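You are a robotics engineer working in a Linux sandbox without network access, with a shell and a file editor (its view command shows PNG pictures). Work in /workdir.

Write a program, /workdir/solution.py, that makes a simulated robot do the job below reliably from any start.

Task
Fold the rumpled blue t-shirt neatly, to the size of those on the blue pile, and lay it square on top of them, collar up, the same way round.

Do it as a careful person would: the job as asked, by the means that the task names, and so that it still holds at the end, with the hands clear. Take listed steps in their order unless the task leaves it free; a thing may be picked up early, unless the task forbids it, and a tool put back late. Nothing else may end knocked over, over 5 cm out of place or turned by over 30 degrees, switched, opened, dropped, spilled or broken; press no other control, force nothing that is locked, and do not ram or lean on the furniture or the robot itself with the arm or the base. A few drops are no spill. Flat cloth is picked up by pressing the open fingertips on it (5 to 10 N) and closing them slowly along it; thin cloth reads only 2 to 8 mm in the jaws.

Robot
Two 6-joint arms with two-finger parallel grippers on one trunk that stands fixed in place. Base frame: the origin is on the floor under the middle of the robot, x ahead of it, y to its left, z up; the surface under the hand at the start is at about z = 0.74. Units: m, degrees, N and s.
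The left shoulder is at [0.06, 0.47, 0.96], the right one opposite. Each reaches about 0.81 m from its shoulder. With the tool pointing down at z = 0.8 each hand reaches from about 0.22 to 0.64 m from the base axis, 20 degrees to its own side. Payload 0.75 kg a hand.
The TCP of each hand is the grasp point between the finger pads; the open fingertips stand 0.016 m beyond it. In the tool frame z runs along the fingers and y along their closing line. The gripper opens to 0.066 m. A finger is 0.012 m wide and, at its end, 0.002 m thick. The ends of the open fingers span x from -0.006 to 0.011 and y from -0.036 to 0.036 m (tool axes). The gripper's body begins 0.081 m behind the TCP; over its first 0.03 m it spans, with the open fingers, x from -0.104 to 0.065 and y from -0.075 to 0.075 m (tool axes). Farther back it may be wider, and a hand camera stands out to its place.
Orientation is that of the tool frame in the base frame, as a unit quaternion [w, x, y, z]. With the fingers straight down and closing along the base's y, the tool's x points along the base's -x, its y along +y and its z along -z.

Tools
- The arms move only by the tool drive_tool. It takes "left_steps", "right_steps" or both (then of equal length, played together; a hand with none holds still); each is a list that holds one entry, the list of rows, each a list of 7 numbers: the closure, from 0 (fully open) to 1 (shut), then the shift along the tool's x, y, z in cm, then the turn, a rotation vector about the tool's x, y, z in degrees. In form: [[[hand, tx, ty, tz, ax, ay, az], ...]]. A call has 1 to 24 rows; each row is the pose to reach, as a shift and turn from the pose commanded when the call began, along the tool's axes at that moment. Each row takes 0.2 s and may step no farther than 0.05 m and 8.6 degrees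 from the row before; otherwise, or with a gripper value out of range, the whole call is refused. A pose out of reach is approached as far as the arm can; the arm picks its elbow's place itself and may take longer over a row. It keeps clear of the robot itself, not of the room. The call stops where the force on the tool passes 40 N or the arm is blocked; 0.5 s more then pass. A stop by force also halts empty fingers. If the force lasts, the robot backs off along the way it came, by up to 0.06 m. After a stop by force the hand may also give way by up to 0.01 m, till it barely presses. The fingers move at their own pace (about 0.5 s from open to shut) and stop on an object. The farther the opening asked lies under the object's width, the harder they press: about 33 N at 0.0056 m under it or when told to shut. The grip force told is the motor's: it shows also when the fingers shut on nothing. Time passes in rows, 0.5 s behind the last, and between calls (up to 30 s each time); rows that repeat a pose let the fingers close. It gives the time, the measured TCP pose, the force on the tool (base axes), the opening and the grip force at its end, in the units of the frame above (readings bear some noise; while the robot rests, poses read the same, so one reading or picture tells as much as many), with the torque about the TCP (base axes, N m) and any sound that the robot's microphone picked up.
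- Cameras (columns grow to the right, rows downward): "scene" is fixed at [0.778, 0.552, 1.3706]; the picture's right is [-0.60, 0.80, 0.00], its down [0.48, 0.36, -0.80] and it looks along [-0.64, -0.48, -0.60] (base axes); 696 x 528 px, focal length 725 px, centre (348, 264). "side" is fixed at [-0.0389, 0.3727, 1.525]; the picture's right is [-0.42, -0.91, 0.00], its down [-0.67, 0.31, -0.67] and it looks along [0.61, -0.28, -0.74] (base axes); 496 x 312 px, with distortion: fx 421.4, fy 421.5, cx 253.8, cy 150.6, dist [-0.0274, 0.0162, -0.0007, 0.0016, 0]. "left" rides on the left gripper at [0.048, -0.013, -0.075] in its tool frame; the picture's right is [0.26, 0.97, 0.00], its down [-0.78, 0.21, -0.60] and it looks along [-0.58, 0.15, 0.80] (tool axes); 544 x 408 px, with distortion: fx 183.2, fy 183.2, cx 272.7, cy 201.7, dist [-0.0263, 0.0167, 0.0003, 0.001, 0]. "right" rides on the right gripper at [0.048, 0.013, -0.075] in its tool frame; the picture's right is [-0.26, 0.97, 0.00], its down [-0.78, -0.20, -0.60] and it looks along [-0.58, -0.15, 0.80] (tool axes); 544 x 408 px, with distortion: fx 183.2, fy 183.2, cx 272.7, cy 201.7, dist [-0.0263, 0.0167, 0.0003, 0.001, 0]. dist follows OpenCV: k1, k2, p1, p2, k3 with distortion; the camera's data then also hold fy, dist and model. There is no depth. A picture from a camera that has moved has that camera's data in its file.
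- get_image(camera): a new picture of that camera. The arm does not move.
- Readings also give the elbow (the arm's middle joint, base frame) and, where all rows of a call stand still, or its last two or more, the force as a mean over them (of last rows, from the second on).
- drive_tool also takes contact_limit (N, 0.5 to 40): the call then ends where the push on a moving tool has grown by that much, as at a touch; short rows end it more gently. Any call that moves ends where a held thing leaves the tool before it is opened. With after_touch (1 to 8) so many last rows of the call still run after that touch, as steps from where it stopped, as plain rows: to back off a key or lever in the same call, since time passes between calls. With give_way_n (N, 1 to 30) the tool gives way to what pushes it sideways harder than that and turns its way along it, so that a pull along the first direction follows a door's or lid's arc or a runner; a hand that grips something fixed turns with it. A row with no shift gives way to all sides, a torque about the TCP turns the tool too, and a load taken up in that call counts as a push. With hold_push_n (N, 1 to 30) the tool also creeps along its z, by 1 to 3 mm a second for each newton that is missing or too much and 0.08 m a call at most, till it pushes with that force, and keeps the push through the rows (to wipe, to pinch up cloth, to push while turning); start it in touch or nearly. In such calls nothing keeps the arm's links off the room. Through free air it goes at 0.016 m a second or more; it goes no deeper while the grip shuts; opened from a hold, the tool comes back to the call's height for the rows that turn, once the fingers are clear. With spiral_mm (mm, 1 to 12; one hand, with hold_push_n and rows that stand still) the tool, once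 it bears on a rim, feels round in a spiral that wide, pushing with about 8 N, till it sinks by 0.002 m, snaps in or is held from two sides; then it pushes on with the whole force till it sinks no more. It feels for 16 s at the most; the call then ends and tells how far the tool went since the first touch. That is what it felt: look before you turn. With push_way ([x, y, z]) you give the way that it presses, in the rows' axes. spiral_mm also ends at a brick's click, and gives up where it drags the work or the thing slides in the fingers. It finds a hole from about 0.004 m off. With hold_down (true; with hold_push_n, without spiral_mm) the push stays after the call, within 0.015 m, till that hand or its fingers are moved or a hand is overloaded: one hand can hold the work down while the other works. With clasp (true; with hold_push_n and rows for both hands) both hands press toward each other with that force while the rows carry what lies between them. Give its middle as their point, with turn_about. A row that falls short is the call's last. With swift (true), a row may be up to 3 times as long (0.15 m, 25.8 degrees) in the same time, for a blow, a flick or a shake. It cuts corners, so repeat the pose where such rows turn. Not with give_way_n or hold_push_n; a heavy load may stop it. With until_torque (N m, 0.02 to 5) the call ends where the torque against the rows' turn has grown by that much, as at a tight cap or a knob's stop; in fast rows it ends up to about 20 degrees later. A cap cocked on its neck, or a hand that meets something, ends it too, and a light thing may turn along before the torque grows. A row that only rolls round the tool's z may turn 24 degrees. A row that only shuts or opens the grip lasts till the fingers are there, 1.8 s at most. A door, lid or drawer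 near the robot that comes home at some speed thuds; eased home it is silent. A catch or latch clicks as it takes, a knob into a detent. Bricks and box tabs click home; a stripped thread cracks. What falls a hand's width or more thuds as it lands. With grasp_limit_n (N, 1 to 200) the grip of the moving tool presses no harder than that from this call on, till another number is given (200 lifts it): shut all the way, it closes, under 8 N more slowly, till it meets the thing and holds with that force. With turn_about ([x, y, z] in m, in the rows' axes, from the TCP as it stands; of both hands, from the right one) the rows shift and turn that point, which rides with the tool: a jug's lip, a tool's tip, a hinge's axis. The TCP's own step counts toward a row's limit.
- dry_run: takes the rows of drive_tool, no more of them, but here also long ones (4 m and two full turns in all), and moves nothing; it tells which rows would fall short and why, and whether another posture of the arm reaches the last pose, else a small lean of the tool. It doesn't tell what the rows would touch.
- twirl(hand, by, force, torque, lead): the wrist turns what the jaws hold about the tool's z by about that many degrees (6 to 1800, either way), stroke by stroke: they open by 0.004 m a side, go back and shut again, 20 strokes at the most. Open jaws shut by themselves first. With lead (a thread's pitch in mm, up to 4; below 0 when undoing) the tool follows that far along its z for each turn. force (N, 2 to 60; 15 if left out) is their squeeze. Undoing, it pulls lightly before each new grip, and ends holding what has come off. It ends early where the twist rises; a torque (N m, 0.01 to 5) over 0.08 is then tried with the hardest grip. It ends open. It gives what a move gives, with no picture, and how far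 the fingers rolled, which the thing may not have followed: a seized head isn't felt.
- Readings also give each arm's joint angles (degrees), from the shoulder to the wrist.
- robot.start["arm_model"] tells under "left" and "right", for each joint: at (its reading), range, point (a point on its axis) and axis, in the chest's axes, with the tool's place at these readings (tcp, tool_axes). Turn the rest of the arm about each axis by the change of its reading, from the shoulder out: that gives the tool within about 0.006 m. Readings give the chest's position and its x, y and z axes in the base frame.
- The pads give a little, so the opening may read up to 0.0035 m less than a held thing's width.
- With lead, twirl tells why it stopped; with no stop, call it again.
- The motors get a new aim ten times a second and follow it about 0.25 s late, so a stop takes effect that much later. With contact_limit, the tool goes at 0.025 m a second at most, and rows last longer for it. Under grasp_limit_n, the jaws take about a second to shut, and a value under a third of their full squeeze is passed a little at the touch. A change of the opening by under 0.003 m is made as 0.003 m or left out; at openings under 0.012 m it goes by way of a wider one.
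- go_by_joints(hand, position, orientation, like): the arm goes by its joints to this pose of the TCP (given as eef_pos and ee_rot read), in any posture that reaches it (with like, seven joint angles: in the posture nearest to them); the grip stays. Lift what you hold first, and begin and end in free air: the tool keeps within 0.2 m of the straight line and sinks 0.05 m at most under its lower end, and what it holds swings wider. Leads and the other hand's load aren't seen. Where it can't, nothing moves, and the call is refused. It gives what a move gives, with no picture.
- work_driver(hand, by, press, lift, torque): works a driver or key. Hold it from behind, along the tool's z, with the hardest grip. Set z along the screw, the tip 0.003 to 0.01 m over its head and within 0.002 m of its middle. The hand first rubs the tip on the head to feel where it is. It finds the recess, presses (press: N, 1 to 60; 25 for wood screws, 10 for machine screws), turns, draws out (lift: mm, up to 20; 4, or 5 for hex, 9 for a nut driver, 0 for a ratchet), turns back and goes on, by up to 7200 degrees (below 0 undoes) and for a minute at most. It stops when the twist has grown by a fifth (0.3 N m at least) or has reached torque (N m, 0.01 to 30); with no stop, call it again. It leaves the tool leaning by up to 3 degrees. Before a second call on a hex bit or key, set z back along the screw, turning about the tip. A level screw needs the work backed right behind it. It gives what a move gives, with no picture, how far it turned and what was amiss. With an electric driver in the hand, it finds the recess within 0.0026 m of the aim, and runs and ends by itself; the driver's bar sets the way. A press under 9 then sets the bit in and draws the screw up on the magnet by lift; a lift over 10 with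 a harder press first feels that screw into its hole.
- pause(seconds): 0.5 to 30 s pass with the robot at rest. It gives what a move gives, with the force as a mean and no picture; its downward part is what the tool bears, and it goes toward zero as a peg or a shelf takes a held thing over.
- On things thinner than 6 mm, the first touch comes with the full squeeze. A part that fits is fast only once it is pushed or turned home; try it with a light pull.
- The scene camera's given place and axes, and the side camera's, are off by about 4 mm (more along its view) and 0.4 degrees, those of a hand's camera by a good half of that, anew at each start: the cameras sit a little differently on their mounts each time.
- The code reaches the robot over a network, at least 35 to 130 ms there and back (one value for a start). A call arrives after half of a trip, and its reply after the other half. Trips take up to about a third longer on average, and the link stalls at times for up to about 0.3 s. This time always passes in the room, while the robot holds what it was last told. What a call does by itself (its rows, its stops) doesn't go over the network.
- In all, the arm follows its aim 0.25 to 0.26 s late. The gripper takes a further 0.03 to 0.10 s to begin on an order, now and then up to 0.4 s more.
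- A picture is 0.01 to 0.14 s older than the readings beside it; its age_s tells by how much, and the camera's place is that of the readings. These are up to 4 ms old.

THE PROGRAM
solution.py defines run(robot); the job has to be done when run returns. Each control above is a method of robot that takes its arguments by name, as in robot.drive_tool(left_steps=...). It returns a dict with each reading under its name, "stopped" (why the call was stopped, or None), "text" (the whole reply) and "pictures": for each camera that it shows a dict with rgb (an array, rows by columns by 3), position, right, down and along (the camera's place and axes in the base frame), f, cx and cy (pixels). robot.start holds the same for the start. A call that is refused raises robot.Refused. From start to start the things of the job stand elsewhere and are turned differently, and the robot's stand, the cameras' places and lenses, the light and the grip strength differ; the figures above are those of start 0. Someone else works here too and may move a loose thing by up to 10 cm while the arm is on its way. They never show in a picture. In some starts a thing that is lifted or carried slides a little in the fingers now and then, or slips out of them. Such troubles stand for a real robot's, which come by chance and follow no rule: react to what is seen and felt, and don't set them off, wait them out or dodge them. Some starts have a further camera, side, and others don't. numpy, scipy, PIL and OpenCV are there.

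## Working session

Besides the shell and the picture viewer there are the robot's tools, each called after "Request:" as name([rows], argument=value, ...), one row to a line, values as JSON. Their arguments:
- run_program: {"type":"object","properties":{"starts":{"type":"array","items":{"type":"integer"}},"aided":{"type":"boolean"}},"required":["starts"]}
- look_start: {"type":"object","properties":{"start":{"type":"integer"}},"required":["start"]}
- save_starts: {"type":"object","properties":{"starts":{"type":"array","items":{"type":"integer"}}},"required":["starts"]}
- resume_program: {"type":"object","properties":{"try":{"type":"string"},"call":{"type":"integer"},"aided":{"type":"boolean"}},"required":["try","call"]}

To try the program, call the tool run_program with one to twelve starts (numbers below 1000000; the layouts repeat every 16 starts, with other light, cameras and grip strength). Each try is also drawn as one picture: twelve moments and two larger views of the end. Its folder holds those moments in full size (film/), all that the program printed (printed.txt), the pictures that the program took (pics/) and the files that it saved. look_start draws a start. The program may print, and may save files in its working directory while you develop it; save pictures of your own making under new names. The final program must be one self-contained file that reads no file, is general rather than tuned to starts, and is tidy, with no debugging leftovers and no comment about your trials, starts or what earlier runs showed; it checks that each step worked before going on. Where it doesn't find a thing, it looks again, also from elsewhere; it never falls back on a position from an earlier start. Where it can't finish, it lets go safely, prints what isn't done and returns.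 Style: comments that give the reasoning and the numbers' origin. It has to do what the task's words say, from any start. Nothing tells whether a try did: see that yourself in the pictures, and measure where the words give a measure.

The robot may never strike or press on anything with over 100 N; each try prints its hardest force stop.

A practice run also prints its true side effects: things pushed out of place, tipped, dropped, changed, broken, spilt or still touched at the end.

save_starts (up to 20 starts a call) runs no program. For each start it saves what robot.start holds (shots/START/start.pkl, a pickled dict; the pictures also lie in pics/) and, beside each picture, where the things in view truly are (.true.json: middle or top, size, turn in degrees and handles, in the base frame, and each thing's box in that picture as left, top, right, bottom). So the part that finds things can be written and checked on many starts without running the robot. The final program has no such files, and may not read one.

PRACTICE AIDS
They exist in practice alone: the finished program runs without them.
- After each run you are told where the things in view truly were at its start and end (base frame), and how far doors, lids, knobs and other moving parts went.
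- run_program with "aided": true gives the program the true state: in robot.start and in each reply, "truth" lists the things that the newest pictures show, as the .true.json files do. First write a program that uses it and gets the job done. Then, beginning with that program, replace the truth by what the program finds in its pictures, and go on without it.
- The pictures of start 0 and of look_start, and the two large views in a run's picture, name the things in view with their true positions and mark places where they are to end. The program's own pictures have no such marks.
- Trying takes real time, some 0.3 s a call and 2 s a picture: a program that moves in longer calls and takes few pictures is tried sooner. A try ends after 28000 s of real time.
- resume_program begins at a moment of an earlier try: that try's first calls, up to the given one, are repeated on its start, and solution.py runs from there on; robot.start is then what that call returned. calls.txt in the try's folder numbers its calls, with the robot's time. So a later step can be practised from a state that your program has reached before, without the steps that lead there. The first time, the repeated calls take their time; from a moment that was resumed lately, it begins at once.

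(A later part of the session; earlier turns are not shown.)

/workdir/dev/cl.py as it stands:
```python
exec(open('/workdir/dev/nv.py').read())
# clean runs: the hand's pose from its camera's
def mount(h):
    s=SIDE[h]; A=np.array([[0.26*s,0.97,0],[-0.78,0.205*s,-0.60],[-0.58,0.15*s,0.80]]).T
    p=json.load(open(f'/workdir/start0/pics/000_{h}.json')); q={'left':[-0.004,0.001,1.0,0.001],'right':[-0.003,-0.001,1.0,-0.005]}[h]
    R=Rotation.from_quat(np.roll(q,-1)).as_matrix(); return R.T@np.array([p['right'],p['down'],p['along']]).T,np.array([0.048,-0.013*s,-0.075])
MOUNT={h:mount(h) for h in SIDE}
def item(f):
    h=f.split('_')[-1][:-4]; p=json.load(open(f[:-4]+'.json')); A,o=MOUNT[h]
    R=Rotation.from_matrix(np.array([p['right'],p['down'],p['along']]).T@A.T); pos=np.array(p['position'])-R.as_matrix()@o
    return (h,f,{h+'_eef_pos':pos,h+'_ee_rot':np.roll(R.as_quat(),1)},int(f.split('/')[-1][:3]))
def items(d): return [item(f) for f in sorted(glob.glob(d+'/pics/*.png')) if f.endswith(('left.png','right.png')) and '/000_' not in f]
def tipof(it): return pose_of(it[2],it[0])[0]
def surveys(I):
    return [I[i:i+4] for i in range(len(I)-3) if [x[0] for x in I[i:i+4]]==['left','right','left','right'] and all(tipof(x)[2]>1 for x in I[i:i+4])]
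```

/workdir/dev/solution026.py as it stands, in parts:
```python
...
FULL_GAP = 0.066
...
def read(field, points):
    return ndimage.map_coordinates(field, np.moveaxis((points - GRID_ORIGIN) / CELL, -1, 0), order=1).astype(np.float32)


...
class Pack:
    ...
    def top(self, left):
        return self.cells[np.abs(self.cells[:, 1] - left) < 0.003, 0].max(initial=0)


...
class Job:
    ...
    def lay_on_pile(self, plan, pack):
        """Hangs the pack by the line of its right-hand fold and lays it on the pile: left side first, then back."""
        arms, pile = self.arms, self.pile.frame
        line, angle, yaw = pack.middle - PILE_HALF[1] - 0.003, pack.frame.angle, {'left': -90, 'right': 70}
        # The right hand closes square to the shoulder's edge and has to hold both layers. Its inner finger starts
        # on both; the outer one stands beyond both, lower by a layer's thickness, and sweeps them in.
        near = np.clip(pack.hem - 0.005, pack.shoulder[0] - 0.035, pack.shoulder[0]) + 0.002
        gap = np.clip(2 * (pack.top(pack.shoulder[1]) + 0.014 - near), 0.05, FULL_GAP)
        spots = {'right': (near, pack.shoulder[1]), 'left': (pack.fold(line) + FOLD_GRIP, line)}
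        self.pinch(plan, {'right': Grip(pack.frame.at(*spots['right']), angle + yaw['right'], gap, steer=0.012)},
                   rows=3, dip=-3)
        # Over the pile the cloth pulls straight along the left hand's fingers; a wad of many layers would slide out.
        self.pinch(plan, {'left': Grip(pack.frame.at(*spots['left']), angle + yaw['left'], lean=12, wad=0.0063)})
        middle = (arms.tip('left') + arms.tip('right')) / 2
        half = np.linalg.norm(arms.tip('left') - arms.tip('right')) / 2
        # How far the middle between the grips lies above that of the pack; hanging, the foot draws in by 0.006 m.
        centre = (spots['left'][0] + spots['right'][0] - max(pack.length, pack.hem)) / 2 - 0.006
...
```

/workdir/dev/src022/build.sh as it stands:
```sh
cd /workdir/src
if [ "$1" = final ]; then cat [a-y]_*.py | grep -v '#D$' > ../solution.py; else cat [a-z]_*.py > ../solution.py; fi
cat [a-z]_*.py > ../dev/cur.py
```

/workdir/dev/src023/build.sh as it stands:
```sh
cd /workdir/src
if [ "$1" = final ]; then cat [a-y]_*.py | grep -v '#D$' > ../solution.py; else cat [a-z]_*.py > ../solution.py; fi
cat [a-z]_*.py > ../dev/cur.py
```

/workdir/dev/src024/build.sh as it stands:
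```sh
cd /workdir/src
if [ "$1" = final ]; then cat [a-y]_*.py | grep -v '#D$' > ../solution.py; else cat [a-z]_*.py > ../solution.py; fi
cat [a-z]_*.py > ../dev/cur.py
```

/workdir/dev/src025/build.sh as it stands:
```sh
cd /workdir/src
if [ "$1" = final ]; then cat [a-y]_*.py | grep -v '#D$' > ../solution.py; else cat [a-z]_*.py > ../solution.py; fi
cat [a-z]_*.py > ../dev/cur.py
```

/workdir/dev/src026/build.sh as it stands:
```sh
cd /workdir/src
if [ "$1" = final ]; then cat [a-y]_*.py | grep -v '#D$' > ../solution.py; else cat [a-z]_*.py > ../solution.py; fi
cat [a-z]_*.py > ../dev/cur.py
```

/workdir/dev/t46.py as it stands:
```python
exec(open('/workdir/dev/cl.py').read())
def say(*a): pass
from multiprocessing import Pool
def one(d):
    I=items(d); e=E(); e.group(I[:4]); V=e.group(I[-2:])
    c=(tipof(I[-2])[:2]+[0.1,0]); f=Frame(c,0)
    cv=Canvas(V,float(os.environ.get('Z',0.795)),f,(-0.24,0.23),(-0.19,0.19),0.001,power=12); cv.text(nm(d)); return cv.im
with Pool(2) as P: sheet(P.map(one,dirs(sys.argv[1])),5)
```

```bash
cd /workdir; f=$(grep -l "pack.hem - 0.005" src/*.py); echo $f
python - "$f" <<'E'
import sys
p=sys.argv[1]; s=open(p).read()
old="""        near = np.clip(pack.hem - 0.005, pack.shoulder[0] - 0.035, pack.shoulder[0]) + 0.002
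        gap = np.clip(2 * (pack.top(pack.shoulder[1]) + 0.014 - near), 0.05, FULL_GAP)
"""
new="""        # The inner finger drags only the upper layer, so the jaws have to meet 0.013 m inside the hem at least.
        near = np.clip(pack.hem - 0.015, pack.shoulder[0] - 0.035, pack.shoulder[0]) + 0.002
        gap = np.clip(2 * (pack.top(pack.shoulder[1]) + 0.014 - near), 0.05, FULL_GAP)
"""
assert old in s; open(p,'w').write(s.replace(old,new))
E
bash src/build.sh final; diff dev/solution026.py solution.py
```

```text
src/e_job.py
973c973,974
<         near = np.clip(pack.hem - 0.005, pack.shoulder[0] - 0.035, pack.shoulder[0]) + 0.002
---
>         # The inner finger drags only the upper layer, so the jaws have to meet 0.013 m inside the hem at least.
>         near = np.clip(pack.hem - 0.015, pack.shoulder[0] - 0.035, pack.shoulder[0]) + 0.002
```

Request:
run_program(starts=[1105,1107])

```text
start 1105: the program ran to its end; ended at 429 s after 242 calls; force stops 0; side effects: none; picture: runs/027_start1105/film.png
truly, at the start (base frame, m): blue t-shirt middle [0.511, 0.127, 0.758], its own corners (two of the hem, then the upper outer ends) [[0.61, 0.444, 0.742], [0.633, 0.422, 0.742], [0.469, -0.108, 0.741], [0.527, -0.109, 0.761]], the middle of its top edge [0.426, 0.099, 0.741], 31% lying open; folded blue t-shirt middle [0.512, -0.341, 0.769], turned -89.0 degrees; folded blue t-shirt middle [0.53, -0.348, 0.749], turned -91.0 degrees
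truly, at the end (base frame, m): blue t-shirt middle [0.519, -0.346, 0.79], its own corners (two of the hem, then the upper outer ends) [[0.692, -0.283, 0.781], [0.69, -0.42, 0.781], [0.566, -0.35, 0.791], [0.54, -0.386, 0.78]], the middle of its top edge [0.683, -0.337, 0.786], 28% lying open; folded blue t-shirt middle [0.52, -0.341, 0.769], turned -92.0 degrees; folded blue t-shirt middle [0.538, -0.343, 0.749], turned -93.0 degrees
Setback: the shirt has left the left hand
The shirt lies folded on the pile.

start 1107: the program ran to its end; ended at 333 s after 184 calls; force stops 0; side effects: none; picture: runs/027_start1107/film.png
truly, at the start (base frame, m): blue t-shirt middle [0.518, 0.148, 0.758], its own corners (two of the hem, then the upper outer ends) [[0.508, 0.48, 0.742], [0.536, 0.467, 0.742], [0.555, -0.088, 0.741], [0.61, -0.07, 0.761]], the middle of its top edge [0.446, 0.094, 0.741], 31% lying open; folded blue t-shirt middle [0.462, -0.291, 0.769], turned -89.0 degrees; folded blue t-shirt middle [0.48, -0.298, 0.749], turned -91.0 degrees
truly, at the end (base frame, m): blue t-shirt middle [0.493, -0.309, 0.791], its own corners (two of the hem, then the upper outer ends) [[0.653, -0.266, 0.781], [0.653, -0.376, 0.783], [0.554, -0.279, 0.786], [0.508, -0.339, 0.78]], the middle of its top edge [0.67, -0.322, 0.79], 28% lying open; folded blue t-shirt middle [0.482, -0.303, 0.769], turned -93.0 degrees; folded blue t-shirt middle [0.505, -0.311, 0.749], turned -95.0 degrees
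The shirt lies folded on the pile.
```

```bash
cd /workdir; cmp solution.py runs/027_start1107/solution.py && echo same; timeout 30 python dev/t46.py 027
```

```text
same
```

View /workdir/dev/v.png

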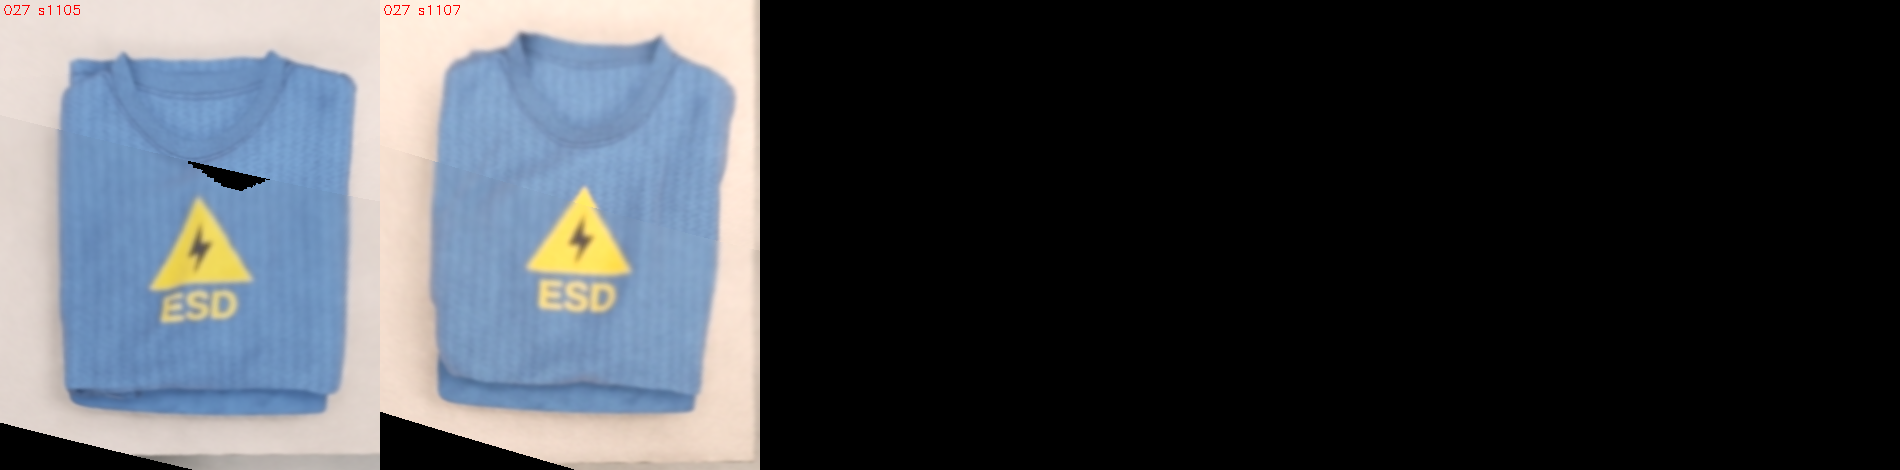

